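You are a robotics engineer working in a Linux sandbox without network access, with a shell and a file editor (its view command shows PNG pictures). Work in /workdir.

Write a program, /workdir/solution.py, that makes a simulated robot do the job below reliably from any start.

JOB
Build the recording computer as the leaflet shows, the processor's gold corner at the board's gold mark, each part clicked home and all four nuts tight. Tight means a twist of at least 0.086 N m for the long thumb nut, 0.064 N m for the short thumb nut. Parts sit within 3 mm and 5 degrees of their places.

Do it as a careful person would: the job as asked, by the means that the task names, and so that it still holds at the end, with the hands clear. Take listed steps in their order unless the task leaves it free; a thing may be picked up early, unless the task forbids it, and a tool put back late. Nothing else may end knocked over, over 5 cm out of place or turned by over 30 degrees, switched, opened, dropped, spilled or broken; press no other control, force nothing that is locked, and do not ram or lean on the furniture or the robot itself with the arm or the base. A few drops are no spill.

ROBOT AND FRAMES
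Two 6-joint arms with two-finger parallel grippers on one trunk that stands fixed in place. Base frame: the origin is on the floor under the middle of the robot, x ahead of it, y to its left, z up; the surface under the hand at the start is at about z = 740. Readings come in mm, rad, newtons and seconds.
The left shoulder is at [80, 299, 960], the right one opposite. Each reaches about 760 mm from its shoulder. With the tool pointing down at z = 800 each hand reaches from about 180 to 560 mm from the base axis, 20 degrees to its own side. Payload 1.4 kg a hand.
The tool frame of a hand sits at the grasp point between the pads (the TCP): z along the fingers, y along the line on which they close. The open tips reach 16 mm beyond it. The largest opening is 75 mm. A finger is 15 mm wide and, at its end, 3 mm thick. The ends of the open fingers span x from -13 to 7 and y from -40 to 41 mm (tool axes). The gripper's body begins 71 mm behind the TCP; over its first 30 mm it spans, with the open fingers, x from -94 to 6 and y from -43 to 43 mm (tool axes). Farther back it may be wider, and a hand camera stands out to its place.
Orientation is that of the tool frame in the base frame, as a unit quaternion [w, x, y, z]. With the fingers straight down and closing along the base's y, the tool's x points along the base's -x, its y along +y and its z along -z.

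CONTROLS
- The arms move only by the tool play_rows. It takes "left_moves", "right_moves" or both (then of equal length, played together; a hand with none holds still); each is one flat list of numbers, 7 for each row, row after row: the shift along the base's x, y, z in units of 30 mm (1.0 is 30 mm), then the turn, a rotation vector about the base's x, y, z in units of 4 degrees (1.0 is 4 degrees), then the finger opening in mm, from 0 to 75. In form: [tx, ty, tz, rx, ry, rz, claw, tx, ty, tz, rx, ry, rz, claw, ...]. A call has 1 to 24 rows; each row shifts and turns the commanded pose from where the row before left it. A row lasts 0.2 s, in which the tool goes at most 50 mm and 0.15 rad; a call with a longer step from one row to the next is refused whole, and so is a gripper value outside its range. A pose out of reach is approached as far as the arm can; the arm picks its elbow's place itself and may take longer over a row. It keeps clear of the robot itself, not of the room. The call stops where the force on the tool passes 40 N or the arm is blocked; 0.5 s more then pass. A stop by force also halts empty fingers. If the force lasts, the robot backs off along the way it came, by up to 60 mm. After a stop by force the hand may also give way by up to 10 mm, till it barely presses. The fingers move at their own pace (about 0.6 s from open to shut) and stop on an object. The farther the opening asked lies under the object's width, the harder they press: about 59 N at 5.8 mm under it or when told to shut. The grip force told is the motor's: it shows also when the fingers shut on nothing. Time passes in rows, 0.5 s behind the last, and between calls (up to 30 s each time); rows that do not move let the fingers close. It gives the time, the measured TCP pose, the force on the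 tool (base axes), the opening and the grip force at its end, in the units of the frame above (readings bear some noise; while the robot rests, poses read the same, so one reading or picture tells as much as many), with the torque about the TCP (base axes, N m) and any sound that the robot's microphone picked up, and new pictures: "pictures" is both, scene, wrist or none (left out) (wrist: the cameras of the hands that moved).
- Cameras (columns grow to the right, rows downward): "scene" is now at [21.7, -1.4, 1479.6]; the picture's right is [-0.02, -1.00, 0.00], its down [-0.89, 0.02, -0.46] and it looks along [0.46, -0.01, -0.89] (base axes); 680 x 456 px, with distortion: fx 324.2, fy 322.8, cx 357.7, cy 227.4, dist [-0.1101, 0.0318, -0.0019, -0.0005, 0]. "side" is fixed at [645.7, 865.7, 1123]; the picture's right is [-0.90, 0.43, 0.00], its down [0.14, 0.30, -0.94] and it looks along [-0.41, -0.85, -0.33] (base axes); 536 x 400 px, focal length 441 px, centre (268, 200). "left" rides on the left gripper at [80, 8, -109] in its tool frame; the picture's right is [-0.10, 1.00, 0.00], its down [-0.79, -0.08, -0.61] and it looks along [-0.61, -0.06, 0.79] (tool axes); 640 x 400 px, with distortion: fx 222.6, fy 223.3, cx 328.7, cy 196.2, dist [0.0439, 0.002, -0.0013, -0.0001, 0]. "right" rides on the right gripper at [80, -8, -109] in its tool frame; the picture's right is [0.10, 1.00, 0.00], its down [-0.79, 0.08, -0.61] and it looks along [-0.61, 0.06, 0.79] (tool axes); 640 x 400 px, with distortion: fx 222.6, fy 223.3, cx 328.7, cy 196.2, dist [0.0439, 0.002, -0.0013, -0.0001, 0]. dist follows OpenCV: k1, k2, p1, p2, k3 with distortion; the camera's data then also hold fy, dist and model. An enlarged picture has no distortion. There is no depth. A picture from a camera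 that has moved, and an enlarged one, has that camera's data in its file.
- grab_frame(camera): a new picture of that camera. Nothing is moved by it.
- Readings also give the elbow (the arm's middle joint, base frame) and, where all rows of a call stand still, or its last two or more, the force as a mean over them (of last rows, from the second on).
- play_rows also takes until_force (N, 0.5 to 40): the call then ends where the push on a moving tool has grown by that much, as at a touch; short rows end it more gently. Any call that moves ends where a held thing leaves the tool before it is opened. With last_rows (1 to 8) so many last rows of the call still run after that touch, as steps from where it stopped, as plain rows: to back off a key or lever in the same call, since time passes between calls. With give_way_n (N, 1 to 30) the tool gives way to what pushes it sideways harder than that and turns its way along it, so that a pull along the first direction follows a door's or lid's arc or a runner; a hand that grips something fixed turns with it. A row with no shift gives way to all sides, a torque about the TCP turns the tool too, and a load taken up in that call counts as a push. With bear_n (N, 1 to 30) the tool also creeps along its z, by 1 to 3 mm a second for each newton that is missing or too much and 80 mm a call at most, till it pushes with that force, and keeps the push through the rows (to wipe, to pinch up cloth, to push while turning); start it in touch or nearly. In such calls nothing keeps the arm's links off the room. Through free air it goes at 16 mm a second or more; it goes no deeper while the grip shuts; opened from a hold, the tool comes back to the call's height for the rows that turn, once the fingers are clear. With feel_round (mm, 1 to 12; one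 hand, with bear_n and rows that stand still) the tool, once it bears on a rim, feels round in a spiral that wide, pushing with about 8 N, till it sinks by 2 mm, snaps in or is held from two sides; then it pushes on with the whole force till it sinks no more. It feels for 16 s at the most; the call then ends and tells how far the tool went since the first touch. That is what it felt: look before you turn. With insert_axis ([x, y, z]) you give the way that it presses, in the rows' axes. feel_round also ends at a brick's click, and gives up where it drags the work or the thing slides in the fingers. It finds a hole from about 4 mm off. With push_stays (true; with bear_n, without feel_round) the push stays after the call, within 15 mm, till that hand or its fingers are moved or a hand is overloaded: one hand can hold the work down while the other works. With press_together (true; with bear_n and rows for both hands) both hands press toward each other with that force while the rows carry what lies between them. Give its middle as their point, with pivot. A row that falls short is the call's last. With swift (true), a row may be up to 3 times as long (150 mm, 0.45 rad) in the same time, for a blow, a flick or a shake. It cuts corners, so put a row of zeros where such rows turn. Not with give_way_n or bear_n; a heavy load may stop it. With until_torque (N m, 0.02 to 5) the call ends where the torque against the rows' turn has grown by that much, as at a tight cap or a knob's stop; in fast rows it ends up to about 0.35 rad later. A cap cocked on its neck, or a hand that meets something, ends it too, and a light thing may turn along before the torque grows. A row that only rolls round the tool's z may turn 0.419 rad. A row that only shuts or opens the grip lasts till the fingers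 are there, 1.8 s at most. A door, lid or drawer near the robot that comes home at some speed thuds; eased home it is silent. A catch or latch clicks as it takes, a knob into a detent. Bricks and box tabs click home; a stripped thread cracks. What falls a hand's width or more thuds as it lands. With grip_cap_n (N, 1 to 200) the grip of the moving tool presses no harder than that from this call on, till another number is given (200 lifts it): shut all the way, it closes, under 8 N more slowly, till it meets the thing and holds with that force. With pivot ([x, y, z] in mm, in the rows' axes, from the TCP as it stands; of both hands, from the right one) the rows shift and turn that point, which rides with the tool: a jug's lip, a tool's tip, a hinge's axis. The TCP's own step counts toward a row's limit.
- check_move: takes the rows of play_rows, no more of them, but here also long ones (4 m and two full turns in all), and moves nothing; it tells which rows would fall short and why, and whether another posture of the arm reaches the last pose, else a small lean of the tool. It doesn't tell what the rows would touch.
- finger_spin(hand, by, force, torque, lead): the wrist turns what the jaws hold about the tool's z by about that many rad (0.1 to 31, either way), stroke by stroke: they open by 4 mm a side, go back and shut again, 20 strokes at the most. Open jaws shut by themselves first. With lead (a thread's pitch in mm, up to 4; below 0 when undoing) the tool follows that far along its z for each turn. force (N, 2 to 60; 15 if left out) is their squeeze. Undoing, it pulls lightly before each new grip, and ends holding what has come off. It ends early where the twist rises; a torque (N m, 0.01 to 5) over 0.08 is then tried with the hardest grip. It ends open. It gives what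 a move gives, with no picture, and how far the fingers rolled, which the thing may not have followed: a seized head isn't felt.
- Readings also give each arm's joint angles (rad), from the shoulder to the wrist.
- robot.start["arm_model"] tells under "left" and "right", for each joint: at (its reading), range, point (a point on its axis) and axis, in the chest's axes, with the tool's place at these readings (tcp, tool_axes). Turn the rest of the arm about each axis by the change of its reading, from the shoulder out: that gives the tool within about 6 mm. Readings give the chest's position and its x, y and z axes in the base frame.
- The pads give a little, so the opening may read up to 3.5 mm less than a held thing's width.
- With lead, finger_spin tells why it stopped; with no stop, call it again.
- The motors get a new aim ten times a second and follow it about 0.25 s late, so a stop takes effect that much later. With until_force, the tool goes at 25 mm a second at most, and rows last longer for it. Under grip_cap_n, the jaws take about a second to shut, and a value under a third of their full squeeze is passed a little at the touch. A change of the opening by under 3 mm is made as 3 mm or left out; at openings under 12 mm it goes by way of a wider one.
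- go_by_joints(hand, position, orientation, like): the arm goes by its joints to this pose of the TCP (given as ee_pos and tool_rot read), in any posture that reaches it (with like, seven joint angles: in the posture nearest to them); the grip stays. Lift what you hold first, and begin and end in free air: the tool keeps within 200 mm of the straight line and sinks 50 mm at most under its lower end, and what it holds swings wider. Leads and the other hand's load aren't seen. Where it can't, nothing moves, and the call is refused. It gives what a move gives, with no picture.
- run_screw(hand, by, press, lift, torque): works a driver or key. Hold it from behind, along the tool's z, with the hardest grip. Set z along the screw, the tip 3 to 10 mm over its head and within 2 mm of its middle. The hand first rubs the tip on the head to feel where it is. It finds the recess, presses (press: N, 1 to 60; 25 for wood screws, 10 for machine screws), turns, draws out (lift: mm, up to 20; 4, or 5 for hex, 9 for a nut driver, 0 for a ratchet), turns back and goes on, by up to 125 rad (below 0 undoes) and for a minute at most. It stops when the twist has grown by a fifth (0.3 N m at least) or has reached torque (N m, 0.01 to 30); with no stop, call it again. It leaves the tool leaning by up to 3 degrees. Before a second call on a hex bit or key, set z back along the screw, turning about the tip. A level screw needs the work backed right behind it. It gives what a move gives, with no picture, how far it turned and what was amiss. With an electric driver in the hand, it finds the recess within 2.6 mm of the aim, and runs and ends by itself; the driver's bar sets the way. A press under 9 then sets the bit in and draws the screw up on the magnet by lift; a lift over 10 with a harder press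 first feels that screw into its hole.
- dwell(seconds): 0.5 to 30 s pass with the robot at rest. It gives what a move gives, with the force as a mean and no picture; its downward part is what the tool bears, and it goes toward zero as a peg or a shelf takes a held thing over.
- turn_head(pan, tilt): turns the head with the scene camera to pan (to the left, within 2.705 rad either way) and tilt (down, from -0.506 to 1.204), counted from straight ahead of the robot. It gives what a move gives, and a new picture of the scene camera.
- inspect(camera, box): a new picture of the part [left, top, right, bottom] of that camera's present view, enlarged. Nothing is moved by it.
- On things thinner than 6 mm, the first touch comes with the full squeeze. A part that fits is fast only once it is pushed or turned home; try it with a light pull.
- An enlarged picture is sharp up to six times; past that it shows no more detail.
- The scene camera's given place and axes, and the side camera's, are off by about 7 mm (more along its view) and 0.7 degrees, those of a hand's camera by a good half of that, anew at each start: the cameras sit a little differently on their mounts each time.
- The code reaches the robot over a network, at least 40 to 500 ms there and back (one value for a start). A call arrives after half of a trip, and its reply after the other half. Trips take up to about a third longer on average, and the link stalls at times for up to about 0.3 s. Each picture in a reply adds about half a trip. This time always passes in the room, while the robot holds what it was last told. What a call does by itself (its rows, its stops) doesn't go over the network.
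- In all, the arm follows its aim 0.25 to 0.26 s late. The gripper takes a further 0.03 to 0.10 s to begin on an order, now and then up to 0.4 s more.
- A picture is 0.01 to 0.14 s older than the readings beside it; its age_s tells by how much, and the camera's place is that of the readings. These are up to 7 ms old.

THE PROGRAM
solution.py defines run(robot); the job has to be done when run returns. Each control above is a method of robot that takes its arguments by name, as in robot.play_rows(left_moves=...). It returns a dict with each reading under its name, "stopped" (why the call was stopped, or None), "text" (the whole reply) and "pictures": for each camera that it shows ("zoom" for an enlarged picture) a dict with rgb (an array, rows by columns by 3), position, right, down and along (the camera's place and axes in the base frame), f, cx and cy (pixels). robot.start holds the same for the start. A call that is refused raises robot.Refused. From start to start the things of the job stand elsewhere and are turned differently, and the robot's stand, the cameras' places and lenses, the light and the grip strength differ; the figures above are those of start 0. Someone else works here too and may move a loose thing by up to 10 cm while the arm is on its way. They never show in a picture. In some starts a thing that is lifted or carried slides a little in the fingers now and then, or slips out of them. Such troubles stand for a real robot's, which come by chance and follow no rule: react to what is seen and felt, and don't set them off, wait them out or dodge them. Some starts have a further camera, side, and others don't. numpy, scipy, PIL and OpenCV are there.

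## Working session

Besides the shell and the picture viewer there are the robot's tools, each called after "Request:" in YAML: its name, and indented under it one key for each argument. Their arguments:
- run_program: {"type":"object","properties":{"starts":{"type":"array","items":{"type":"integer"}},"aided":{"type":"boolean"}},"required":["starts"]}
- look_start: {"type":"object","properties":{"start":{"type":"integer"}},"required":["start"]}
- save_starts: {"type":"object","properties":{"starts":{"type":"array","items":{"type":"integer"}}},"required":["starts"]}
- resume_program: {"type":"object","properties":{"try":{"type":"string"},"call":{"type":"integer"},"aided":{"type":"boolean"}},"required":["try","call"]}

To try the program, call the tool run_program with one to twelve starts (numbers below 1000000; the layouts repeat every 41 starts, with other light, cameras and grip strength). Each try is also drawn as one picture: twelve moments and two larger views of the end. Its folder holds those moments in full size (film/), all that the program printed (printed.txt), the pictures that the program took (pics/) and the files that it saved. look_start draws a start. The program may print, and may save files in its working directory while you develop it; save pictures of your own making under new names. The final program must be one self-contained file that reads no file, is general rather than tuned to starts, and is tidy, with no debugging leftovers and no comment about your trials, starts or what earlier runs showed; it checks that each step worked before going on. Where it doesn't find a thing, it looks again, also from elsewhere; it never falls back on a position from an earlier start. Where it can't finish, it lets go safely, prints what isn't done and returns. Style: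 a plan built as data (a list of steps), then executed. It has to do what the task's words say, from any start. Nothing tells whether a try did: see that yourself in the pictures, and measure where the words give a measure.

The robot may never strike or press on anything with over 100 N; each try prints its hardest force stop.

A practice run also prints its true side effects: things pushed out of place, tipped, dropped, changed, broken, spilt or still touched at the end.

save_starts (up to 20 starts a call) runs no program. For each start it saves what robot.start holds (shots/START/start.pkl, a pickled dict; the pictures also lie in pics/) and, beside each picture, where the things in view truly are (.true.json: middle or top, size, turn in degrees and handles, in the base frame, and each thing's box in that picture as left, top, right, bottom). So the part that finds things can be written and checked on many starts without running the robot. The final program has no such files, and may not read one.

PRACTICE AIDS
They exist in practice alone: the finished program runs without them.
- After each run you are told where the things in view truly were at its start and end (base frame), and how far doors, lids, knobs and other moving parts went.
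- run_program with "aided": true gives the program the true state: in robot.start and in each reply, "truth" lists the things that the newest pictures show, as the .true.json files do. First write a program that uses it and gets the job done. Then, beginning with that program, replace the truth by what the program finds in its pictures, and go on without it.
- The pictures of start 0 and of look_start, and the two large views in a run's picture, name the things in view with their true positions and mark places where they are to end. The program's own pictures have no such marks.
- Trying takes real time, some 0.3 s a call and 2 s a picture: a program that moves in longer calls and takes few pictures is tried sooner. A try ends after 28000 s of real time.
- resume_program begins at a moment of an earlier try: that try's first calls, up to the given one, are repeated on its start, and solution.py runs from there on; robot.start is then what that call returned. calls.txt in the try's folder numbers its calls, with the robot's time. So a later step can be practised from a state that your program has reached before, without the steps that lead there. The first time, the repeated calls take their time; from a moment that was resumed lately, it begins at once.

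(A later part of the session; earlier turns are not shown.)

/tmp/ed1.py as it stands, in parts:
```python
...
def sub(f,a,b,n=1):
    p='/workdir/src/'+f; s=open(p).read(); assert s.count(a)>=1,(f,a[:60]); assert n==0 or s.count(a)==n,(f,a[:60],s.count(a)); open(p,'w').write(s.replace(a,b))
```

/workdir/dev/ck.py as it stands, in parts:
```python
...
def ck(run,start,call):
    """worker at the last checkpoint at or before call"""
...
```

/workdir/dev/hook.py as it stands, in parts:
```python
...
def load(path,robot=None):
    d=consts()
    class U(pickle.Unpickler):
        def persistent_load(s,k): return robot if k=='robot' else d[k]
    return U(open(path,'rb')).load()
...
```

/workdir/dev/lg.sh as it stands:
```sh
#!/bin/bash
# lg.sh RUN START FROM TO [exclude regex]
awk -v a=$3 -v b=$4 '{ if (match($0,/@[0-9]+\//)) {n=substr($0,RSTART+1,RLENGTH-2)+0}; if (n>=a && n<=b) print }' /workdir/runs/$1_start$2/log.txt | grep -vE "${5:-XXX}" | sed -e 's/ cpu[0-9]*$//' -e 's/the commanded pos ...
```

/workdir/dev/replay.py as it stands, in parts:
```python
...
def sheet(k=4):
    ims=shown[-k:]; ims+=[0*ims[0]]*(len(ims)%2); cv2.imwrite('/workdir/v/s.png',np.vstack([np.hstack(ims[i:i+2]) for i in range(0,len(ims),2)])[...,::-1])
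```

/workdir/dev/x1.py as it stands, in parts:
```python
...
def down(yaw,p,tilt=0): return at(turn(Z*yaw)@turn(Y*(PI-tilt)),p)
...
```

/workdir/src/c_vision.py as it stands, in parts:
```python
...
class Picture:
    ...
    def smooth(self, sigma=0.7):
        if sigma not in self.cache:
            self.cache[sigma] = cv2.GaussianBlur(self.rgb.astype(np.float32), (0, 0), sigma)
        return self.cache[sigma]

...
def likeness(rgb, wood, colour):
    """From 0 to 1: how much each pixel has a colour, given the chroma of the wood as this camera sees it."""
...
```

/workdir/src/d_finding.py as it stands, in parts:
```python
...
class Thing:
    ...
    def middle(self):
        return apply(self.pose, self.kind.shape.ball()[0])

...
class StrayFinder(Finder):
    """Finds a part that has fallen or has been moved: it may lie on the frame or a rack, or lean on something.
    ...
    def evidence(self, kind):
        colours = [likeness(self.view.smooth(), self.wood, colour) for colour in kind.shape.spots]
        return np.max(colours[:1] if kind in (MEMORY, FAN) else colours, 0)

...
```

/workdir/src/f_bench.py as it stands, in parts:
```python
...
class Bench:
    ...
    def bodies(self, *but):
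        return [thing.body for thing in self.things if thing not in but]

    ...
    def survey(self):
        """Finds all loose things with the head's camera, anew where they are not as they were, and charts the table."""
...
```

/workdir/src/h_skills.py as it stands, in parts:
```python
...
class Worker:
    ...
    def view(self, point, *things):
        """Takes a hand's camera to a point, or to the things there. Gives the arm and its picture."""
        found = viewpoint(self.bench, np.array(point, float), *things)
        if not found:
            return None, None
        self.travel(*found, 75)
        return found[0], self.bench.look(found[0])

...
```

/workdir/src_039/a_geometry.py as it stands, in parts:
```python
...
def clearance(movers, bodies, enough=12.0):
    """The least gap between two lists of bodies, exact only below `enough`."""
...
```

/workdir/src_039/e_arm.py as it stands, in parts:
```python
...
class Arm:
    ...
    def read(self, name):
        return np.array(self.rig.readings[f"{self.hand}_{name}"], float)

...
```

View /workdir/v/s.png

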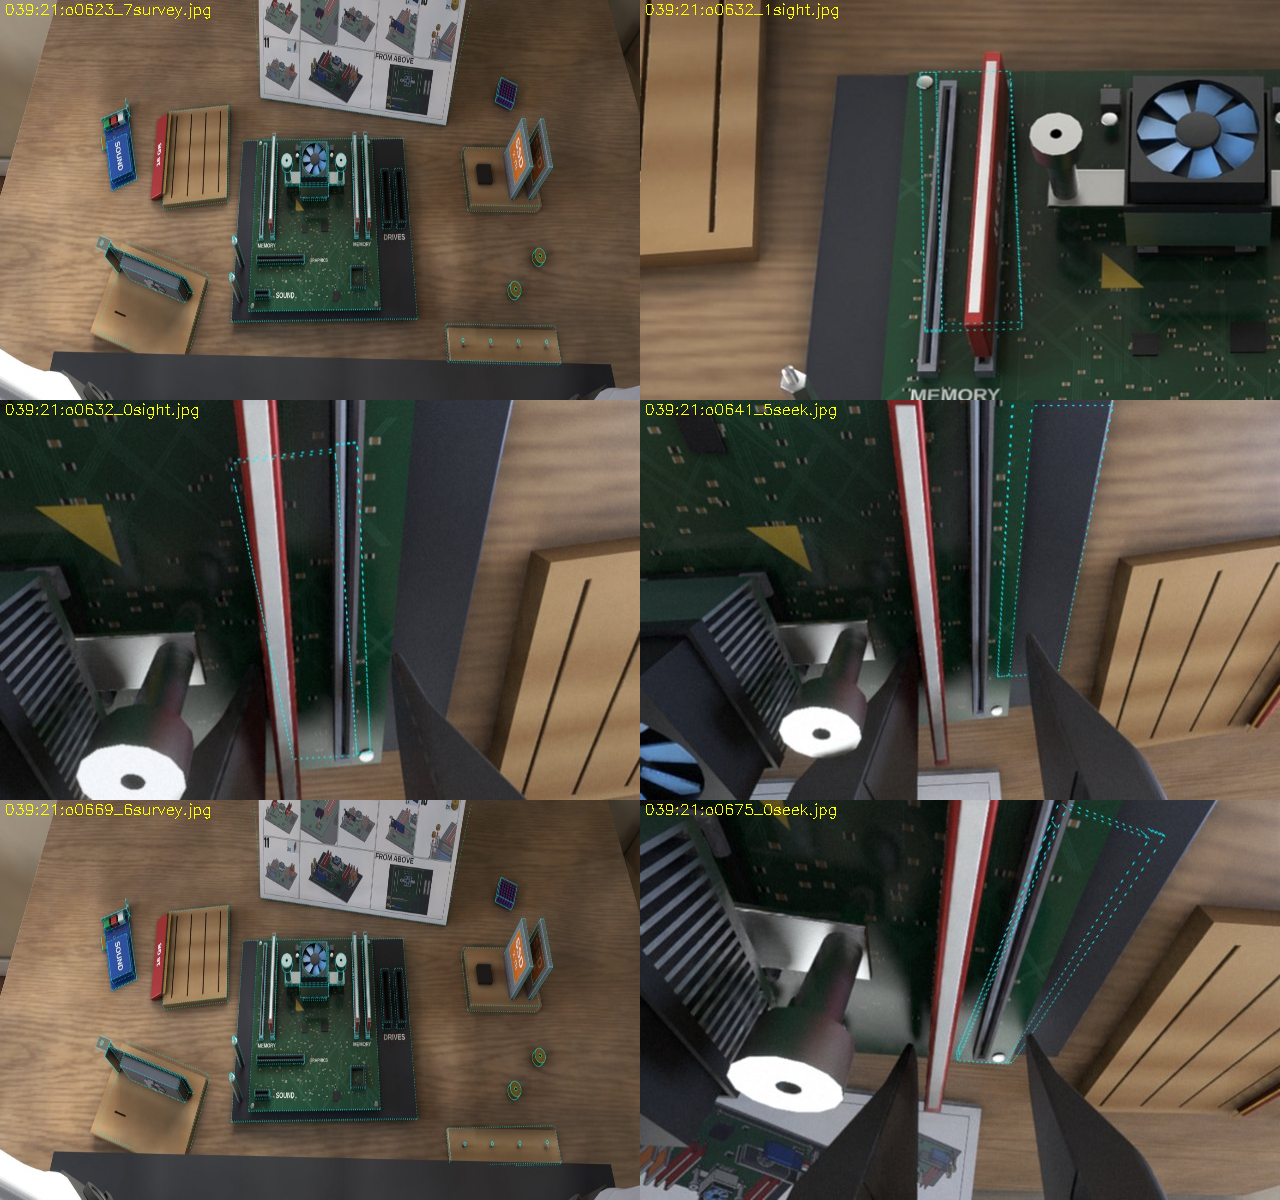

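```bash
cd /workdir; cat src/d_finding.py; cat dev/replay.py dev/ck.py; ls runs/039_start21/d*.pkl
```

```text
from c_vision import *

AREA = (130, 780), (-660, 720)
SEARCH_ORDER = [SOUND, MEMORY, CHIP_COOLER, FAN, GRAPHICS, HEAT_SINK, PROCESSOR, DRIVE, SHORT_NUT, LONG_NUT]
FLOORS = [kind.shape for kind in (FRAME, MEMORY_RACK, CARD_RACK, STAND, PIN_BOARD)]
NEIGHBOURS = {(MEMORY, MEMORY): [(-32, 0, 20), (32, 0, 20)], (DRIVE, DRIVE): [(35, 0, 50), (-35, 0, 50)],
              (PROCESSOR, DRIVE): [(52, 0, 29), (87, 0, 29)]}


# ---------------------------------------------------------------- finding things in the head's picture

@dataclass(eq=False)
class Thing:
    kind: Kind
    pose: np.ndarray
    rest: Rest
    score: float = 0.0
    eye: np.ndarray = None      # from where it was last seen
    seat: np.ndarray = None     # its pose in the frame, once it is built in

    @property
    def body(self):
        return self.kind.shape, self.pose

    @property
    def middle(self):
        return apply(self.pose, self.kind.shape.ball()[0])

    @property
    def doubtful(self):
        return self.score < (0.6 if self.kind.folds else 0.75)

    @property
    def spot(self):
        """The place just over the table under it."""
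        return np.r_[self.middle[:2], TABLE + 10]

    def surround(self, margin, pose=None):
        """Corners of a box round it."""
        points = apply(self.pose if pose is None else pose, self.kind.shape.wire)
        return np.array(list(itertools.product(*zip(points.min(0) - margin, points.max(0) + margin))))

    def settled(self):
        """Its pose, put exactly into its rest."""
        T = about(self.middle, swing(self.pose[:3, :3] @ self.rest.down, -Z)) @ self.pose
        return shift(z=TABLE + self.rest.height - apply(T, self.kind.shape.wire)[:, 2].min()) @ T

    def raised(self, height):
        """Its pose, brought higher along the line on which it was seen."""
        way = self.eye - self.middle
        return shift(*way * height / way[2]) @ self.pose

    def unearthed(self):
        """Its pose, raised if need be till none of it is under the table."""
        return self.raised(max(TABLE - self.surround(0)[0, 2], 0))

    def slack(self, degrees, mm):
        """How firmly it is taken to stay in its rest, and within so much of its place on the table."""
        level = np.r_[self.pose[:3, :3] @ self.rest.level / rad(0.2), 0, 0, 0]
        return spread([self.rest.degrees, self.rest.degrees, degrees], [mm, mm, self.rest.mm]) + np.outer(level, level)


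def best_of(things, least=0.0):
    return max((thing for thing in things if thing and thing.score > least), key=lambda thing: thing.score, default=None)


class Finder:
    """Finds things of known kinds in one picture of the table. Ghosts are bodies that a close look showed not to be there."""

    def __init__(self, picture, bodies, ghosts=()):
        self.picture = picture
        self.bodies = list(bodies)
        self.ghosts = list(ghosts)
        self.bulk = [(FRAME_BULK, T) for shape, T in bodies if shape is FRAME.shape]
        self.view = picture.from_above(*AREA, TABLE, 2.0)
        bare = (self.view.valid * self.view.free_of(self.bodies + picture.screens))[60:-60, 60:260] > 0
        self.wood = np.median(chroma(self.view.rgb[60:-60, 60:260][bare if bare.any() else ~bare]), 0)
        field = edge_field(self.view, 0.5)
        self.corners = cv2.GaussianBlur(norm(field, axis=2), (0, 0), 3) - norm(cv2.GaussianBlur(field, (0, 0), 3), axis=2)

    def interest(self, view, margin=0):
        """How much each pixel of a view counts in the search; what is known already does not."""
        return view.valid * view.free_of(self.bodies + view.screens, margin)

    def peaks(self, evidence, blur, gap, least, count):
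        """Places on the table where the evidence peaks."""
        evidence = cv2.GaussianBlur((evidence * self.interest(self.view, 2)).astype(np.float32), (0, 0), blur / 2)
        places = []
        while len(places) < count and evidence.max() > least:
            place = cv2.minMaxLoc(evidence)[3]
            cv2.circle(evidence, place, int(gap / 2), 0, -1)
            places.append(self.view.on_level(np.array(place), TABLE))
        return places

    def seeds(self, kind):
        """Where to look for a kind: first by its colour or its hole, then wherever there are corners."""
        size = kind.shape.ball()[1]
        places = []
        if kind.colour:
            evidence = likeness(self.view.smooth(), self.wood, kind.colour) * (self.corners if kind.colour == "grey" else 1)
            places = self.peaks(evidence, 0.3 * size, 0.9 * size, 0.01, 4)
        else:
            light = np.log(self.view.rgb.mean(2, dtype=np.float32) + 10)
            pits = cv2.morphologyEx(light, cv2.MORPH_BLACKHAT, np.eye(7, dtype=np.uint8))
            for line in (np.eye(7)[::-1], np.ones((1, 7)), np.ones((7, 1))):
                pits = np.minimum(pits, cv2.morphologyEx(light, cv2.MORPH_BLACKHAT, line.astype(np.uint8)))
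            places = self.peaks(pits, 1.0, 0.9 * size, 0.08, 4)
        return places + self.peaks(self.corners, max(3.0, 0.15 * size), 0.9 * size, 0.04, 3 if kind.colour and places else 12)

    def admits(self, thing, picture):
        """Whether a thing can be there: over the table, not in the frame, and if it is a nut, not in the outline of a part."""
        off = any(shape is BRINK.shape and apply(inv(T), thing.middle)[0] < 0 for shape, T in self.bodies)
        if thing.kind.folds == 0:
            free = picture.free_of([body for body in self.bodies if body[0] not in FLOORS])
            off |= free[picture.free_of([thing.body]) == 0].sum() < 0.5 * (1 - picture.free_of([thing.body])).sum()
        return not off and (thing.kind is FRAME or clearance([thing.body], self.bulk, 0) > -5)

    def refine(self, thing, reach):
        """Fits a thing to the picture and scores it."""
        shape, guess = thing.kind.shape, thing.settled()
        for grain, reaches in ((reach / 3.5, (reach, reach / 2)), (0, (1.6, 0.9))):
            part = self.picture.cut(thing.surround(2 * reach), grain)
            if part is None:
                return thing
            thing.pose, share, _ = fit(shape, thing.pose, [part], self.bodies, thing.slack(20, 10), reaches, guess)
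        thing.pose = thing.unearthed() if thing.rest.mm > 2 and thing.kind is not FRAME else thing.pose
        colour = colour_share(part, self.wood, shape, thing.pose, self.bodies)
        telling = thing.kind.colour or (thing.kind is LONG_NUT and abs(thing.rest.down[2]) < 0.9)
        haunted = sum(other is shape and norm(thing.middle - apply(T, shape.ball()[0])) < 14 for other, T in self.ghosts)
        thing.score = share * (0.5 + 0.5 * colour if telling else 1.0) - 0.04 * thing.rest.rare - 0.3 * haunted
        thing.score *= self.admits(thing, part)
        return thing

    def near(self, kind, seed, radius, rests, fineness=28, count=8):
        """The best match of a kind within a radius of a place on the table; so many likely ones are fitted."""
        middle, size = kind.shape.ball()
        cell = float(np.clip(size / fineness, 1.0, 4.0))
        tries = []
        for rest in rests:
            folds = (kind.folds or 1000) if abs(rest.down[2]) > 0.995 else 1
            yaws = np.linspace(0, 2 * PI / folds, int(np.ceil(2.6 * size / cell / folds)), endpoint=False)
            poses = [kind.resting(rest, yaw) for yaw in yaws]
            x, y, _ = self.view.on_level(self.view.project(seed), apply(poses[0], middle)[2])
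            found = hunt(self.picture, self.wood, kind.shape, [shift(x, y) @ T for T in poses], radius, cell, self.interest)
            others = [entry for entry in found if apart(entry[1], found[0][1])[1] > 40]
            tries += [(share * score, Thing(kind, pose, rest, eye=self.picture.eye))
                      for share, (score, pose) in zip((1, 0.85), found[:1] + others[:1])]
        tries.sort(key=lambda entry: -entry[0])
        things = [self.refine(thing, 2.2 * cell) for score, thing in tries[:count] if score > 0.55 * tries[0][0]]
        taken = [apply(T, middle) for shape, T in self.bodies if shape is kind.shape]
        return best_of(thing for thing in things if all(norm(thing.middle - place) > 14 for place in taken))

    def find(self, kind, hints=(), radius=None, least=0.46):
        """The best match of a kind, or None; it looks at the hinted places first. It counts as known from then on."""
        seeds = list(hints) + ([] if radius else self.seeds(kind))
        best = None
        for rare, seed in itertools.product((False, True), seeds):
            rests = [rest for rest in kind.rests if rest.rare == rare]
            best = best_of([best, self.near(kind, seed, radius or 0.5 * kind.shape.ball()[1] + 14, rests)], least)
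            if best and best.score > (0.58 if kind.colour or radius else 0.7):
                break
        if best:
            self.bodies.append(best.body)
        return best

    def brink(self, frame):
        """The table's near edge: a long line at which the colour of the wood ends. Else it lies in the trunk's shadow."""
        free = self.interest(self.view, 4).astype(np.float32)
        odd = np.clip(norm(chroma(self.view.smooth(1.5)) - self.wood, axis=2) / 0.15, 0, 1).astype(np.float32)
        poses = [flat(x, 0, yaw) for x in np.arange(212, 300, 2.0) for yaw in rad(np.arange(-3, 3.1, 0.3))]

        def along(image, dx):
            pixels = self.view.project(np.array([apply(T, np.outer(np.arange(-550, 551, 10), Y) + dx * X) for T in poses]))
            return sample(image * free, pixels).sum(1) / np.maximum(sample(free, pixels).sum(1), 60)

        scores = np.minimum(-along(edge_field(self.view, 1.0)[..., 0], 0), along(odd, -14) - along(odd, 6) + 0.1)
        scores *= [T[0, 3] < frame.surround(20)[:, 0].min() for T in poses]
        LOG("  brink %.2f" % scores.max(), poses[scores.argmax()][0, 3])
        thing = Thing(BRINK, poses[scores.argmax()] if scores.max() > 0.38 else flat(120, 0, 0), BRINK.rests[0])
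        self.bodies.append(thing.body)
        return thing

    def confirms(self, thing, others):
        """Whether a thing still lies among the others as it did."""
        finder = copy.copy(self)
        finder.bodies = self.bodies + [other.body for other in others if other is not thing]
        seen = finder.refine(replace(thing, eye=self.picture.eye), 2.5)
        return seen.score > 0.35 and abs(self.picture.project(seen.surround(0)) - self.picture.project(thing.surround(0))).max() < 9

    def behind(self, point):
        """The place on the table that the camera sees behind a point."""
        return self.view.on_level(self.view.project(point), TABLE)

    def parts(self, wanted, least=0.46):
        """Looks for one part of each kind listed, first where such parts may stand in a row."""
        found = []
        for kind in sorted(wanted, key=SEARCH_ORDER.index):
            hints = [apply(thing.pose, place) for thing in found for place in NEIGHBOURS.get((thing.kind, kind), ())]
            hints = [self.behind(point) for point in hints if all(norm(point - t.middle) > 15 for t in found)]
            thing = self.find(kind, hints, least=least)
            found += [thing] if thing else []
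        return found

    def furniture(self, frame, parts, former=()):
        """The racks, from the parts that stand in them or else from the picture, and the pin board."""
        found = []
        x, y, _ = frame.middle
        for kind, owners, seed in ((MEMORY_RACK, {MEMORY: (0, 0, 0)}, (x + 100, y + 300)),
                                   (STAND, {PROCESSOR: (35, 0, 0)}, (x + 120, y - 350)),
                                   (CARD_RACK, {GRAPHICS: (97, -30, 0), SOUND: (97, 30, 0)}, (x - 100, y + 330)),
                                   (PIN_BOARD, {}, (x - 130, y - 330))):
            standing = [thing for thing in parts if thing.kind in owners and thing.rest is thing.kind.rests[0]]
            thing = next((thing for thing in former if thing.kind is kind), None)
            if standing and not (thing and self.refine(thing, 2).score > 0.25):
                place = np.mean([apply(thing.pose, owners[thing.kind]) for thing in standing], 0)
                thing = Thing(kind, flat(*place[:2], yaw_of(standing[0].pose)), kind.rests[0])
            elif not standing:
                thing = self.find(kind, [thing.middle if thing else np.r_[seed, TABLE]], 120 if thing else 190, 0.25) or thing
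            found += [thing] if thing else []
        return found


class StrayFinder(Finder):
    """Finds a part that has fallen or has been moved: it may lie on the frame or a rack, or lean on something.

    Given an earlier view from the same place, it heeds only what has changed since.
    """

    def __init__(self, picture, bodies, ghosts, earlier=None):
        super().__init__(picture, bodies, ghosts)
        self.changed = np.ones(self.view.valid.shape, np.float32)
        if earlier:
            now, then = self.view.smooth(), earlier.smooth()
            then = then * np.median((now + 1) / (then + 1), (0, 1))
            change = contrast(now - then, (now + then).mean(2, keepdims=True) / 2)
            self.changed = cv2.dilate(np.clip((change - 0.07) / 0.08, 0, 1).astype(np.float32), np.ones((5, 5)))

    def interest(self, view, margin=0):
        parts = [body for body in self.bodies if body[0] not in FLOORS]
        changed = self.view.plan_view(view.grid, tuple(view.size), self.changed)[0]
        return changed * view.valid * view.free_of(parts + view.screens, margin)

    def evidence(self, kind):
        colours = [likeness(self.view.smooth(), self.wood, colour) for colour in kind.shape.spots]
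        return np.max(colours[:1] if kind in (MEMORY, FAN) else colours, 0)

    def lodge(self, thing):
        """Brings a thing nearer to the camera till it is clear of all else, and gives the gap that is left."""
        for height in range(0, 100, 3):
            gap = clearance([(thing.kind.shape, thing.raised(height))], self.bodies + self.bulk, 12)
            if gap > -2.5 or thing.rest.height:
                break
        if height:
            thing.pose, thing.rest = thing.raised(height), Rest(thing.rest.down, height, 12, 5, True)
        return gap

    def refine(self, thing, reach):
        gap = self.lodge(thing)
        super().refine(thing, reach)
        if thing.rest.mm > 4:
            thing.rest = Rest(-thing.pose[2, :3], apply(thing.pose, thing.kind.shape.wire)[:, 2].min() - TABLE, 6, 5, True)
            thing.score -= 0.1 * (gap > 10)
        covered = 1 - self.view.free_of([thing.body], 1)
        around = cv2.dilate(covered, np.ones((25, 25))) * self.evidence(thing.kind) * self.interest(self.view)
        explained = ((around * covered).sum() + 1) / (around.sum() + 1)
        thing.score *= (0.7 + 0.3 * explained) * (0.5 + 0.5 * (self.changed * covered).sum() / (covered.sum() + 1))
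        return thing

    def stray(self, kind, hint=None, reach=np.inf):
        """The best match of a kind, within a reach of the hinted place and the nearer to it the better; or None."""
        size = kind.shape.ball()[1]
        away = 0 if hint is None else norm(self.view.on_level(np.mgrid[:self.view.size[0], :self.view.size[1]].T, TABLE)
                                           - self.behind(hint), axis=2)
        evidence = self.evidence(kind) * (0.3 + np.clip(self.corners / 0.15, 0, 0.7)) * (away < reach) / (1 + (away / 200) ** 2)
        seeds = self.peaks(evidence, 0.3 * size, 0.9 * size, 0.008, 6)
        plain = [self.near(kind, seed, 0.5 * size + 14, kind.rests) for seed in seeds]
        order = np.argsort([0.03 * k - (thing.score if thing else 0) for k, thing in enumerate(plain)])
        best = best_of(plain)
        for k in order[:3]:
            best = best_of([best, self.near(kind, seeds[k], 0.5 * size + 14, kind.leanings, 18, 12)])
            if best and best.score > 0.55:
                break
        LOG("  stray", kind.name, [round(t.score, 2) for t in plain if t], best and (round(best.score, 2), best.middle, best.rest.down, best.rest.height))
        if best and best.score > 0.4:
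            self.bodies.append(best.body)
            return best
"""offline replay of the pictures of a run"""
from ck import *
import json,glob
from t_plan import desc,tilt
class Tape:
    def __init__(s,run,start):
        s.d='/workdir/runs/%s_start%s'%(run,start)
        fs=sorted(glob.glob(s.d+'/pics/*_zoom.json'),key=lambda f:int(f.split('/')[-1].split('_')[0]))
        ins=[int(l.split()[0]) for l in open(s.d+'/calls.txt') if l[0].isdigit() and l.split()[-1]=='inspect']
        s.f=dict(zip(ins,fs)); s.widths={}
        for l in open(s.d+'/plays.txt'): v=l.split(); s.widths[int(v[0]),v[2]]=float(v[-1][1:])
        class F: pass
        F.start=pickle.load(open('/workdir/shots/%d/start.pkl'%int(start),'rb')); s.nominal=[a.mount for a in Rig(F).arms]
    def shot(s,n):
        j=json.load(open(s.f[n])); j['rgb']=cv2.imread(s.f[n][:-5]+'.png')[...,::-1].copy(); return j
    def hand(s,n): 
        j=json.load(open(s.f[n])); return j['position'][2]<1400
    def put(s,arm,n):
        """arm as it stood for picture n; the next inspects give pictures n, n+1, ..."""
        R=camera_pose(s.shot(n))@inv(s.nominal[arm is arm.rig.arms[1]]); r=arm.rig.readings
        r[arm.hand+'_ee_pos']=R[:3,3]; r[arm.hand+'_tool_rot']=np.roll(Rotation.from_matrix(R[:3,:3]).as_quat(),1)
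        r[arm.hand+'_grip_width']=s.widths[max(k for k in s.widths if k[0]<n and k[1]==arm.hand[0])]; arm.update(); s.cue(arm.rig,n)
    def cue(s,rig,n):
        todo=[k for k in sorted(s.f) if k>=n]
        def inspect(camera,box):
            k=next(k for k in todo if s.hand(k)==(camera!='scene')); todo.remove(k); return s.shot(k)
        rig.inspect=inspect
import f_bench,h_skills,d_finding
def say(*a): print(*[str(x).replace('np.float64','') for x in a])
shown=[]
for m in (f_bench,h_skills,d_finding): m.LOG=say; m.SHOT=lambda p,b,n: shown.append(cv2.resize(draw(p,b),(640,400)))
def sheet(k=4):
    ims=shown[-k:]; ims+=[0*ims[0]]*(len(ims)%2); cv2.imwrite('/workdir/v/s.png',np.vstack([np.hstack(ims[i:i+2]) for i in range(0,len(ims),2)])[...,::-1])
from hook import *
from i_job import *
import re
def ck(run,start,call):
    """worker at the last checkpoint at or before call"""
    L=[(int(m[1]),float(m[2]),l) for l in open('/workdir/runs/%s_start%d/log.txt'%(run,start)) if l.startswith('=====') for m in [re.search(r'@(\d+)/(\d+)',l)]]
    n,t,l=[e for e in L if e[0]<=call][-1]
    t0=os.path.getmtime('/workdir/runs/%s_start%d/log.txt'%(run,start))
    for f in sorted(glob.glob('/workdir/ck/*.pkl'),key=lambda f:abs(os.path.getmtime(f)-t0)):
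        if abs(float(os.path.basename(f).split('_')[0])-t)<0.6:
            (w,left),m=load(f,None)
            if m==n: print(l.strip()); return w,(PLAN[-left] if isinstance(left,int) else next_step(w,[PLAN[k] for k in left]))
def place(arm,T):
    q=arm.calibration.joints(T); R=tool_pose(arm.side,q)
    arm.rig.readings[arm.hand+'_ee_pos']=R[:3,3]; arm.rig.readings[arm.hand+'_tool_rot']=np.roll(Rotation.from_matrix(R[:3,:3]).as_quat(),1); arm.update()
runs/039_start21/d0030_survey.pkl
runs/039_start21/d0623_survey.pkl
runs/039_start21/d0641_seek.pkl
runs/039_start21/d0669_survey.pkl
runs/039_start21/d0675_seek.pkl
```

```bash
cd /workdir; cat src/devlog.py; cat dev/hook.py; ls dev; cat dev/t_stray.py 2>/dev/null | head -40
```

```text
"""dev only: logging hooks, stripped by the build"""
import os,sys,time,numpy as np
sys.path.insert(0,'/workdir/dev')
inrun='/runs/' in os.getcwd()
state={'n':0,'rig':None,'truth':{}}
def LOG(*a):
    if inrun:
        r=state['rig']; np.set_printoptions(precision=1,suppress=True,linewidth=200)
        a=[str(x).replace('np.float64','') for x in a if x is not None and not (isinstance(x,str) and not x)]
        with open('log.txt','a') as f: f.write(' '.join(a+(['@%d/%.0f cpu%.0f'%(r.robot.n,r.readings['time'],time.process_time())] if r and not a[0].startswith('  ') else []))+'\n')
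def ST(A,B):
    from a_geometry import step_to
    s=step_to(A,B); return '[%.1f %.1f %.1f|%.1f %.1f %.1f]'%tuple(np.r_[np.degrees(s[:3]),s[3:]])
def SHOT(picture,bodies,name):
    if inrun and picture is not None:
        import hook,cv2
        r=state['rig']; state['n']+=1
        cv2.imwrite('o%04d_%d%s.jpg'%(r.robot.n,state['n']%10,name),hook.draw(picture,bodies)[...,::-1],[cv2.IMWRITE_JPEG_QUALITY,85])
def MARK(job,name):
    if inrun:
        import hook; hook.checkpoint(job,state['rig']); LOG('=====',name); state['step']=name
def RESUME(robot,make,plan):
    import hook
    spy=hook.Spy(robot); got=hook.restore(spy)
    worker,left=(got[0],[plan[k] for k in got[1]]) if got else (make(spy),list(plan))
    state['rig']=worker.rig
    return worker,left
def PLAYED(arm,rows,reply):
    if inrun:
        with open('plays.txt','a') as f: f.write('%d %.0f %s r%d %s F%s w%.1f\n'%(arm.rig.robot.n,arm.rig.readings['time'],arm.hand[0],rows,ST(arm.command,arm.reading),np.round(arm.read('force')).astype(int).tolist(),arm.width))
def DUMP(name,*objects):
    if inrun:
        import hook,cv2,copy
        def small(o):
            if hasattr(o,'rgb') and hasattr(o,'screens'):
                o=copy.copy(o); o.cache={}; o.rgb=cv2.imencode('.png',o.rgb)[1]
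            return o
        hook.dump([small(o) for o in objects],'d%04d_%s.pkl'%(state['rig'].robot.n,name))
DROPS={'p':0.0,'done':set()}
def DROP(arm,commands):
    """dev: lets a part fall on its first carry, by chance"""
    import random
    if not inrun or not arm.held or id(arm.held) in DROPS['done'] or len(commands)<12: return False
    DROPS['done'].add(id(arm.held)); key=state.get('step')
    rnd=random.Random(os.getcwd()+str(key))
    if key in DROPS['done'] or rnd.random()>DROPS['p']: DROPS['done'].add(key); return False
    DROPS['done'].add(key); k=rnd.randint(3,min(14,len(commands)*6//10))
    arm.play(commands[:k]); LOG('DROP',arm.held.kind.name,k,arm.held.middle); arm.play(commands[k:k+1],min(arm.width+14,75)); arm.play([arm.command],75); arm.grip(0)
    return True
def OVERTIME(rig): return rig.readings['time']>state.get('limit',3600)
__all__=['LOG','ST','SHOT','MARK','RESUME','PLAYED','DUMP','DROP','OVERTIME']
"""dev helpers: checkpoints, logging"""
import sys; sys.path.append('/workdir/src')
import sys,os,time,pickle,copyreg,hashlib; sys.path.insert(0,'/workdir/dev')
import numpy as np, cv2
cv2.setNumThreads(1)
np.set_printoptions(precision=2,suppress=True,linewidth=170)
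import b_models as M
class Spy:
    def __init__(s,robot,n=0): s.r=robot; s.n=n; s.start=robot.start; s.Refused=robot.Refused; s.truth=robot.start.get('truth'); s.t=robot.start.get('time')
    def __getattr__(s,k):
        if k.startswith('__'): raise AttributeError(k)
        def f(**a):
            s.n+=1; r=getattr(s.r,k)(**a)
            if r.get('truth'):
                s.truth=r['truth']
                with open('truth.txt','a') as f: f.write('%d %s\n'%(s.n,'; '.join('%s %s y%s t%s'%(t['name'],t.get('centre'),t.get('yaw'),t.get('tilt')) for t in s.truth)))
            x=[l for l in r['text'].split('\n') if not l.startswith(('left_','right_','left joints','right joints','chest','head','time','truth','stops so far','Picture','picture','zoom'))]
            if x and k=='play_rows':
                with open('texts.txt','a') as f: f.write('%d %s\n'%(s.n,' | '.join(x)[:400]))
            s.t=r.get('time',s.t); s.last=r
            return r
        return f
def consts():
    d={}
    for k,v in vars(M).items():
        if isinstance(v,(M.Kind,M.Shape)): d[k]=v
        if isinstance(v,M.Kind):
            for i,r in enumerate(v.rests): d['%s.%d'%(k,i)]=r
            d[k+'.shape']=v.shape
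    return d
def dump(obj,path):
    ids={id(v):k for k,v in consts().items()}
    class P(pickle.Pickler):
        def persistent_id(s,o): return 'robot' if isinstance(o,Spy) else ids.get(id(o))
    with open(path,'wb') as f: P(f).dump(obj)
def load(path,robot=None):
    d=consts()
    class U(pickle.Unpickler):
        def persistent_load(s,k): return robot if k=='robot' else d[k]
    return U(open(path,'rb')).load()
import glob
def key(r): return '_'.join('%.1f'%v for v in np.r_[r['time'],r['left_ee_pos'],r['right_ee_pos']])
os.makedirs('/workdir/ck',exist_ok=True)
def checkpoint(obj,rig,name=''):
    r=rig.call('dwell',seconds=0.5); dump((obj,rig.robot.n),'/workdir/ck/%s.pkl'%key(r))
def restore(robot):
    if not robot.start.get('time'): return None
    v=lambda k:np.array(k.split('_'),float); me=v(key(robot.start))
    d,f=min((np.linalg.norm(v(os.path.basename(f)[:-4])-me)-1e-5*(os.path.getmtime(f)-time.time()),f) for f in glob.glob('/workdir/ck/*.pkl'))
    if d>2: print('restore off by',d)
    obj,robot.n=load(f,robot); return obj
src=open('/workdir/dev/meas.py').read()
from c_vision import *
exec(src[src.index('def draw'):src.index('def shows')])
count=[0]
def shot(picture,bodies,name,**k):
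    count[0]+=1; cv2.imwrite('o%03d_%s.jpg'%(count[0],name),draw(picture,bodies,**k)[...,::-1])
T004.pkl
__pycache__
arm_left.pkl
arm_right.pkl
ba.py
ba1.py
base.py
bias.py
board_par.pkl
cams.pkl
cards.pkl
charts0.pkl
ck.py
found0.pkl
found1.pkl
found10.pkl
found11.pkl
found12.pkl
found13.pkl
found14.pkl
found15.pkl
found16.pkl
found17.pkl
found18.pkl
found19.pkl
found2.pkl
found3.pkl
found4.pkl
found5.pkl
found6.pkl
found7.pkl
found8.pkl
found9.pkl
hook.py
lg.sh
lib.py
loc7.pkl
m_arm.py
m_board.py
m_board2.py
m_finger.py
m_grip.py
m_k.py
m_parts.py
m_play.py
m_play2.py
m_snd.py
m_trunk.py
m_trunk2.py
m_trunk3.py
m_world.py
meas.py
meas_old.py
ov.py
pic.py
replay.py
sh.py
sheet.py
side0.pkl
survey_script.py
t1.py
t_b2.py
t_body.py
t_body2.py
t_brink.py
t_draw.py
t_find.py
t_hold.py
t_lim.py
t_loc.py
t_nut.py
t_nuts.py
t_palm.py
t_plan.py
t_pose.py
t_press.py
t_r.py
t_seed.py
t_side.py
t_st.py
t_survey.py
t_w2.py
t_w3.py
t_way.py
t_way2.py
t_why.py
tab.py
truths.py
world0.pkl
x.py
x1.py
x2.py
```

```bash
cd /workdir/dev; cat > t_re.py <<'EOF'
"""t_re.py RUN:START:CALL ... : replays later surveys; compares with the truth"""
from replay import *
NAMES={'long nut':'long thumb nut','short nut':'short thumb nut','fan':'cooling fan'}
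def truth(run,s,c):
    L=[l for l in open('/workdir/runs/%s_start%s/truth.txt'%(run,s)) if int(l.split()[0])<=c]
    out=[]
    for e in L[-1].split(' ',1)[1].split('; '):
        m=re.match(r'(.*) \[(.*)\] y(\S+) t(\S+)',e.strip())
        if m: out.append((m[1],np.array(eval(m[2])),m[3],m[4]))
    return out
def restore(run,s,c):
    pic,things,lost,ghosts,frame,kinds,earlier=load('/workdir/runs/%s_start%s/d%04d_survey.pkl'%(run,s,c))
    pic.rgb=cv2.imdecode(pic.rgb,1)
    w,step=ck(run,int(s),c); b=w.bench
    b.things,b.lost,b.ghosts,b.frame=things,lost,ghosts,frame
    b.things=[t for t in b.things if t is b.frame or t.seat is not None or t.kind in (BRINK,LEAFLET) or clearance([t.body],[(FRAME_BULK,b.frame.pose)],0)>-5]
    for a in w.rig.arms: a.held=None
    b.later_view=lambda: pic
    return w,step,pic
def check(b,T):
    for t in b.things:
        if t.kind in b.kinds and t.seat is None:
            n=NAMES.get(t.kind.name,t.kind.name); c=[e for e in T if n.split()[0] in e[0] and ('nut' not in n or e[0]==n)]
            e=min(c,key=lambda e:norm(e[1]-t.middle),default=None)
            if e is None or norm(e[1]-t.middle)>14 or t.rest.rare: print('   ',t.kind.name,'%.2f'%t.score,t.middle.round(),t.rest.down.round(2),'truth',e and (e[1],e[2],e[3]),'BAD' if e is None or norm(e[1]-t.middle)>14 else '')
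if __name__=='__main__':
    for a in sys.argv[1:]:
        run,s,c=a.split(':'); c=int(c); print('---',a); t0=time.time()
        w,step,pic=restore(run,s,c); b=w.bench; b.survey(); check(b,truth(run,s,c)); print('   %.0fs'%(time.time()-t0))
    sheet(min(4,len(sys.argv)-1))
EOF
ls ../runs/03[459]_start*/d*_survey.pkl | awk -F'[/_]' '{c=substr($5,2)+0; if (c>60) printf "%s:%s:%d ", $3, substr($4,6), c}'; echo; python t_re.py 039:21:623 2>&1 | cut -c1-200
```

```text
039:21:623 039:21:669 039:22:1072 039:22:1112 039:23:344 039:23:401 039:23:447 039:23:845 039:23:907 039:23:1329 039:24:326 039:24:767 039:25:342 039:27:736 039:28:119 039:28:510 039:28:788 039:28:964 039:3:529 
--- 039:21:623
===== click in memory stick 3 @579/980 cpu163
  brink 0.00 212.0
  stray memory stick [(0.16), (0.21), (0.15), (0.18), (0.17)] ((0.44), array([365.52, 107.66, 827.19]), array([-0.96,  0.23, -0.17]), (67.00835423905062))
survey [('memory stick', (0.44)), ('pin board', (0.36))] missing []
    drive 0.61 [ 442. -409.  795.] [-0. -0. -1.] truth (array([ 435., -372.,  795.]), '-90.0', '0') BAD
    memory stick 0.44 [366. 108. 827.] [-0.96  0.23 -0.17] truth (array([402., 114., 786.]), '-89.0', '0') BAD
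   19s
```

```bash
cd /workdir/dev; awk '$1>=590 && $1<=597' ../runs/039_start21/texts.txt ../runs/039_start21/plays.txt | cut -c1-420; cat > x.py <<'EOF'
from t_re import *
w,step,pic=restore('039','21',623); b=w.bench
print([(t.kind.name,t.middle) for t in b.lost])
f=StrayFinder(pic,b.bodies(),b.ghosts,b.earlier)
ev=f.evidence(MEMORY)
ims=[b.earlier.rgb,f.view.rgb,np.dstack([f.changed*255]*3),np.dstack([ev*255]*3)]
ims=[np.uint8(np.clip(i,0,255)) for i in ims]
print(ims[0].shape)
cv2.imwrite('/workdir/v/s.png',np.hstack(ims)[...,::-1])
EOF
python x.py; grep -h "left the tool\|leaves the\|slipped\|has left" ../runs/03[459]*/texts.txt | cut -c1-300 | head
```

```text
595 stopped in row 9 (left hand): the held thing left the tool; the commanded pose is now the measured one
590 1001 l r1 [0.2 0.2 -0.0|0.7 0.9 1.1] F[-2, -1, 0] w21.1
591 1002 l r1 [-0.1 -0.0 0.1|1.3 -0.1 1.0] F[-2, 0, -1] w6.2
592 1004 l r4 [0.1 0.1 0.0|0.9 -1.2 -1.3] F[0, 1, -2] w6.2
595 1007 l r19 [0.0 0.0 0.0|0.0 0.0 0.0] F[1, 0, 2] w0.0
596 1008 l r1 [-0.0 0.1 -0.1|-0.4 -0.4 -0.2] F[-1, 0, 1] w10.0
597 1013 l r21 [-0.0 0.1 -0.0|1.3 -0.1 0.6] F[2, 3, 0] w10.0
===== click in memory stick 3 @579/980 cpu163
[('memory stick', array([457.9 , 299.23, 872.94]))]
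(690, 325, 3)
320 stopped in row 4 (right hand): the held thing left the tool; the commanded pose is now the measured one
1143 stopped in row 12 (right hand): the held thing left the tool; the commanded pose is now the measured one
477 stopped in row 9 (left hand): the held thing left the tool; the commanded pose is now the measured one
1027 stopped in row 9 (left hand): the held thing left the tool; the commanded pose is now the measured one
595 stopped in row 9 (left hand): the held thing left the tool; the commanded pose is now the measured one
1299 stopped in row 1 (left hand): the held thing left the tool; the commanded pose is now the measured one
938 stopped in row 4 (right hand): the held thing left the tool; the commanded pose is now the measured one
```

View /workdir/v/s.png

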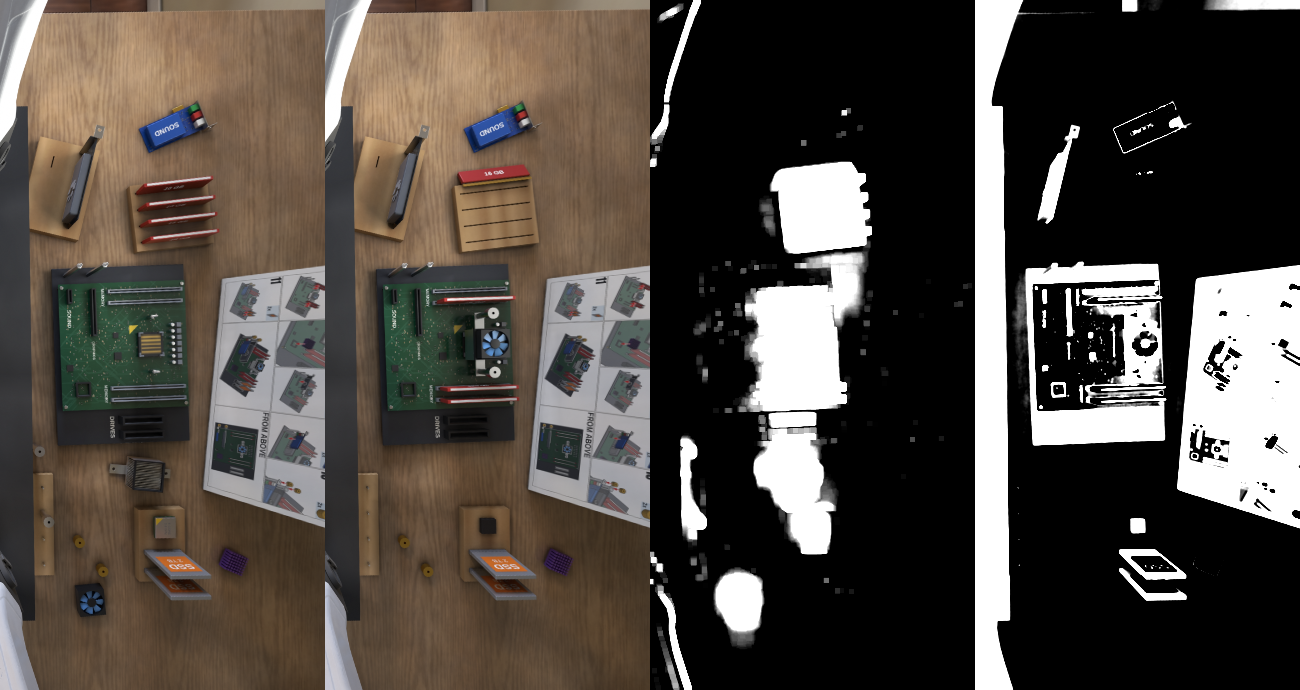

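```bash
cd /workdir; cat /tmp/ed1.py; cat > /tmp/e.py <<'EOF'
exec(open('/tmp/ed1.py').read())
sub('d_finding.py','''        colours = [likeness(self.view.smooth(), self.wood, colour) for colour in kind.shape.spots]
        return np.max(colours[:1] if kind in (MEMORY, FAN) else colours, 0)''','''        colours = [kind.colour] if kind in (MEMORY, FAN) else kind.shape.spots
        return np.max([likeness(self.view.smooth(), self.wood, colour) for colour in colours], 0)''')
EOF
python /tmp/e.py; cd dev; python t_re.py 039:21:623 039:28:964 039:28:119 039:28:788 2>&1 | cut -c1-200
```

```text
import re
def sub(f,a,b,n=1):
    p='/workdir/src/'+f; s=open(p).read(); assert s.count(a)>=1,(f,a[:60]); assert n==0 or s.count(a)==n,(f,a[:60],s.count(a)); open(p,'w').write(s.replace(a,b))
--- 039:21:623
===== click in memory stick 3 @579/980 cpu163
  brink 0.00 212.0
  stray memory stick [(0.5), (0.51), (0.3), (0.24), (0.51), (0.23)] ((0.79), array([458.46, 361.44, 753.97]), array([ 0.9 , -0.  ,  0.43]), (2.2796444994595504))
survey [('pin board', (0.36))] missing []
    drive 0.61 [ 442. -409.  795.] [-0. -0. -1.] truth (array([ 435., -372.,  795.]), '-90.0', '0') BAD
    memory stick 0.79 [458. 361. 754.] [ 0.9  -0.    0.43] truth (array([463., 364., 752.]), '96.0', '117') 
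   10s
--- 039:28:964
===== screw on short nut 1 @924/1590 cpu540
  brink 0.00 212.0
  stray short nut [(0.82), (0.82), (0.82), (0.82), (0.82), (0.82)] ((0.82), array([ 349.56, -350.15,  749.79]), array([1., 0., 0.]), 0)
survey [('sound card', (0.56)), ('drive', (0.59)), ('pin board', (0.28))] missing ['short nut']
    drive 0.59 [ 459. -344.  795.] [-0. -0. -1.] truth (array([ 464., -317.,  795.]), '-108.0', '0') BAD
   12s
--- 039:28:119
===== seat the processor @87/245 cpu134
  brink 0.00 212.0
  stray processor [(0.31), (0.29), (0.28), (0.31), (0.29), (0.29)] ((0.31), array([ 150.07, -527.94,  769.1 ]), array([-0., -0., -1.]), 26)
survey [('sound card', (0.56)), ('drive', (0.59)), ('memory rack', (0.47)), ('card rack', (0.37)), ('pin board', (0.27))] missing ['short nut']
    drive 0.59 [ 459. -344.  795.] [-0. -0. -1.] truth (array([ 464., -317.,  795.]), '-108.0', '0') BAD
   88s
--- 039:28:788
===== click in the chip cooler @757/1334 cpu476
  brink 0.00 212.0
  stray chip cooler [(0.89), (0.89), (0.89), (0.89), (0.89), (0.89)] ((0.89), array([580.09,  32.04, 750.5 ]), array([-0., -0., -1.]), 0.0)
survey [('sound card', (0.56)), ('drive', (0.59)), ('pin board', (0.28))] missing ['short nut']
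    drive 0.59 [ 459. -344.  795.] [-0. -0. -1.] truth (array([ 464., -317.,  795.]), '-108.0', '0') BAD
   15s
```

View /workdir/v/s.png

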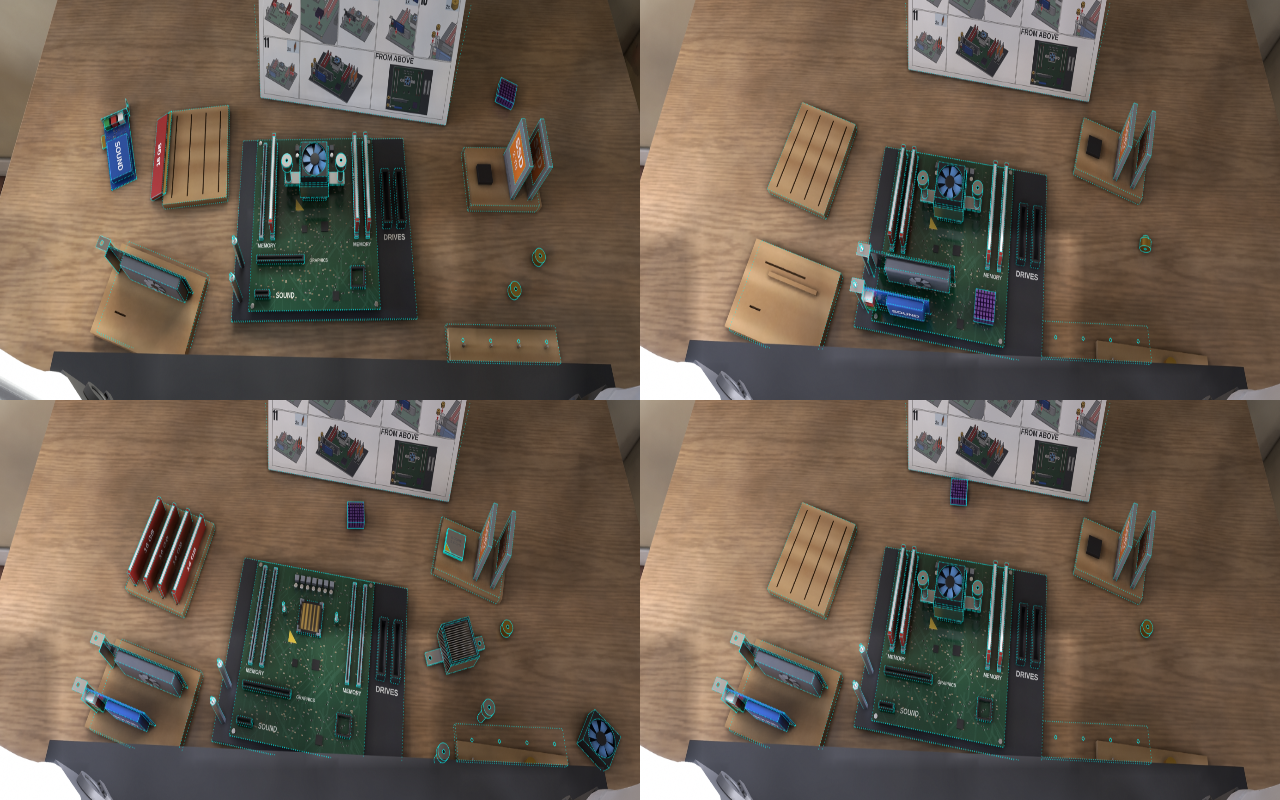

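```bash
cd /workdir; W=200 dev/lg.sh 039 28 1123 1145 | cut -c1-260 | head -40; awk '$1>=1127 && $1<=1136' runs/039_start28/texts.txt | cut -c1-420;  W=200 dev/lg.sh 039 28 30 90 look | cut -c1-200 | head -30
```

```text
===== screw on short nut 2 @1123/1942
 travel left 38 [ 250.5 -199.2 841.6] tilt 40 @1123/1942
 look left 2.3 7 115 True [-0.1 -0.1 -0.1|0.3 -0.0 0.7]
TROUBLE Trouble no short nut was in sight @1126/1951
route 17.9 ['r32', 'r45', 'r15', 'r15'] @1126/1951
 travel left 38 [ 215. 560. 1000.] tilt 9 @1126/1951
 travel right 18 [ 186.1 -386.2 792.1] tilt 32 @1128/1975
 drift [-1.4 -2.6 0.1|7.6 -13.8 8.2] [-1.3 1.1 0.4]
 drift [-1.3 -2.5 0.1|6.7 -13.0 8.1] [ 1.5 -1.1 -0.9]
TROUBLE Trouble the right arm did not get there @1132/1984
route 20.9 ['r32', 'r45', 'r15', 'r15'] @1132/1984
 travel right 4 [ 186.1 -386.2 792.1] tilt 32 @1132/1984
 drift [-1.3 -2.7 0.2|7.7 -14.6 7.9] [-0.7 -0.4 0.8]
 drift [-1.2 -2.7 0.2|7.7 -14.5 7.9] [-0.9 -0.5 0.9]
TROUBLE Trouble the right arm did not get there @1136/2002
route 23.9 ['r32', 'r45', 'r15', 'r15'] @1136/2002
 travel right 6 [ 186.1 -386.2 792.1] tilt 32 @1136/2002
 drift [-1.2 -3.1 0.1|7.5 -14.8 8.4] [-0.8 0.1 0.5]
 drift [-1.2 -3.1 0.1|7.4 -14.7 8.0] [-1.3 -0.4 0.7]
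TROUBLE Trouble the right arm did not get there @1140/2022
FAILED screw on short nut 2 @1140/2022
 travel right 14 [ 215. -560. 1000.] tilt 9 @1140/2022
 drift [-0.8 -2.9 0.6|8.2 -14.6 5.9] [ 0.3 0.3 -1.5]
===== click in drive 1 @1144/2032
route 3.0 ['r0', 'r0'] @1144/2032
 travel right 22 [ 459.2 -344.5 877. ] tilt 0 @1144/2032
 look right 1.9 6 148 True [0.0 -0.1 -0.2|0.6 -0.3 1.0]
 sight drive [((0.77), (0.78))] 5 [0.1 -0.1 0.1|0.9 -0.2 -0.5]
 look right 0.8 5 148 True [-0.0 -0.1 0.0|0.1 -0.1 0.1]
 sight drive [((0.72), (0.73))] 5 [0.0 -0.0 0.0|0.2 -0.1 0.1]
 approach 28 75.0 [-0.4 0.5 1.1] [-0.0 0.0 0.2|-0.4 -0.4 0.5]
1129 right hand out of reach, approached as far as the arm can: row 17 (row 17: the arm would meet the robot's body; short by 9.0 mm and 0.017 rad)
1131 right hand out of reach, approached as far as the arm can: row 1 (row 1: the arm would meet the robot's body; short by 3.0 mm and 0.017 rad)
1135 right hand out of reach, approached as far as the arm can: row 1 (row 1: the arm would meet the robot's body; short by 5.0 mm and 0.017 rad)
 travel left 9 [420. 400. 930.] tilt 17 @33/46
 travel left 12 [360. 200. 930.] tilt 0 @35/51
 travel left 8 [330. 330. 950.] tilt 0 @37/54
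 travel left 13 [ 215. 560. 1000.] tilt 9 @39/57
 travel right 13 [ 330. -330. 950.] tilt 0 @40/61
 travel right 9 [ 420. -400. 930.] tilt 17 @46/67
 travel right 12 [ 360. -200. 930.] tilt 0 @48/71
 travel right 9 [ 330. -330. 950.] tilt 0 @50/75
 travel right 15 [ 215. -560. 1000.] tilt 9 @52/78
 travel left 38 [ 250.5 -199.2 841.6] tilt 40 @53/82
 travel left 13 [ 225. -150. 865.] tilt 0 @56/92
 travel left 39 [ 215. 560. 1000.] tilt 9 @58/102
 travel right 15 [ 131.7 -525. 865. ] tilt 0 @60/119
 travel right 15 [ 215. -560. 1000.] tilt 9 @62/122
 travel left 15 [131.7 525. 865. ] tilt 0 @63/133
 travel left 14 [ 215. 560. 1000.] tilt 9 @65/136
 travel right 34 [225. 100. 865.] tilt 0 @66/146
 travel right 31 [ 330. -400. 865.] tilt 0 @69/154
 travel right 16 [ 215. -560. 1000.] tilt 9 @72/169
 travel left 16 [330. 400. 865.] tilt 0 @73/180
 travel left 24 [330. 0. 865.] tilt 0 @75/184
 travel left 31 [ 215. 560. 1000.] tilt 9 @77/196
 travel right 18 [ 512.2 -444.9 840.3] tilt 20 @79/209
 travel right 18 [ 215. -560. 1000.] tilt 9 @81/213
 travel left 18 [500.2 400. 840.3] tilt 20 @82/223
 travel left 24 [500.2 0. 840.3] tilt 20 @84/227
===== seat the processor @87/245
route inf @87/245
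 travel left 38 [ 215. 560. 1000.] tilt 9 @87/245
 travel right 27 [ 197.4 -314.9 944.1] tilt 0 @89/263
```

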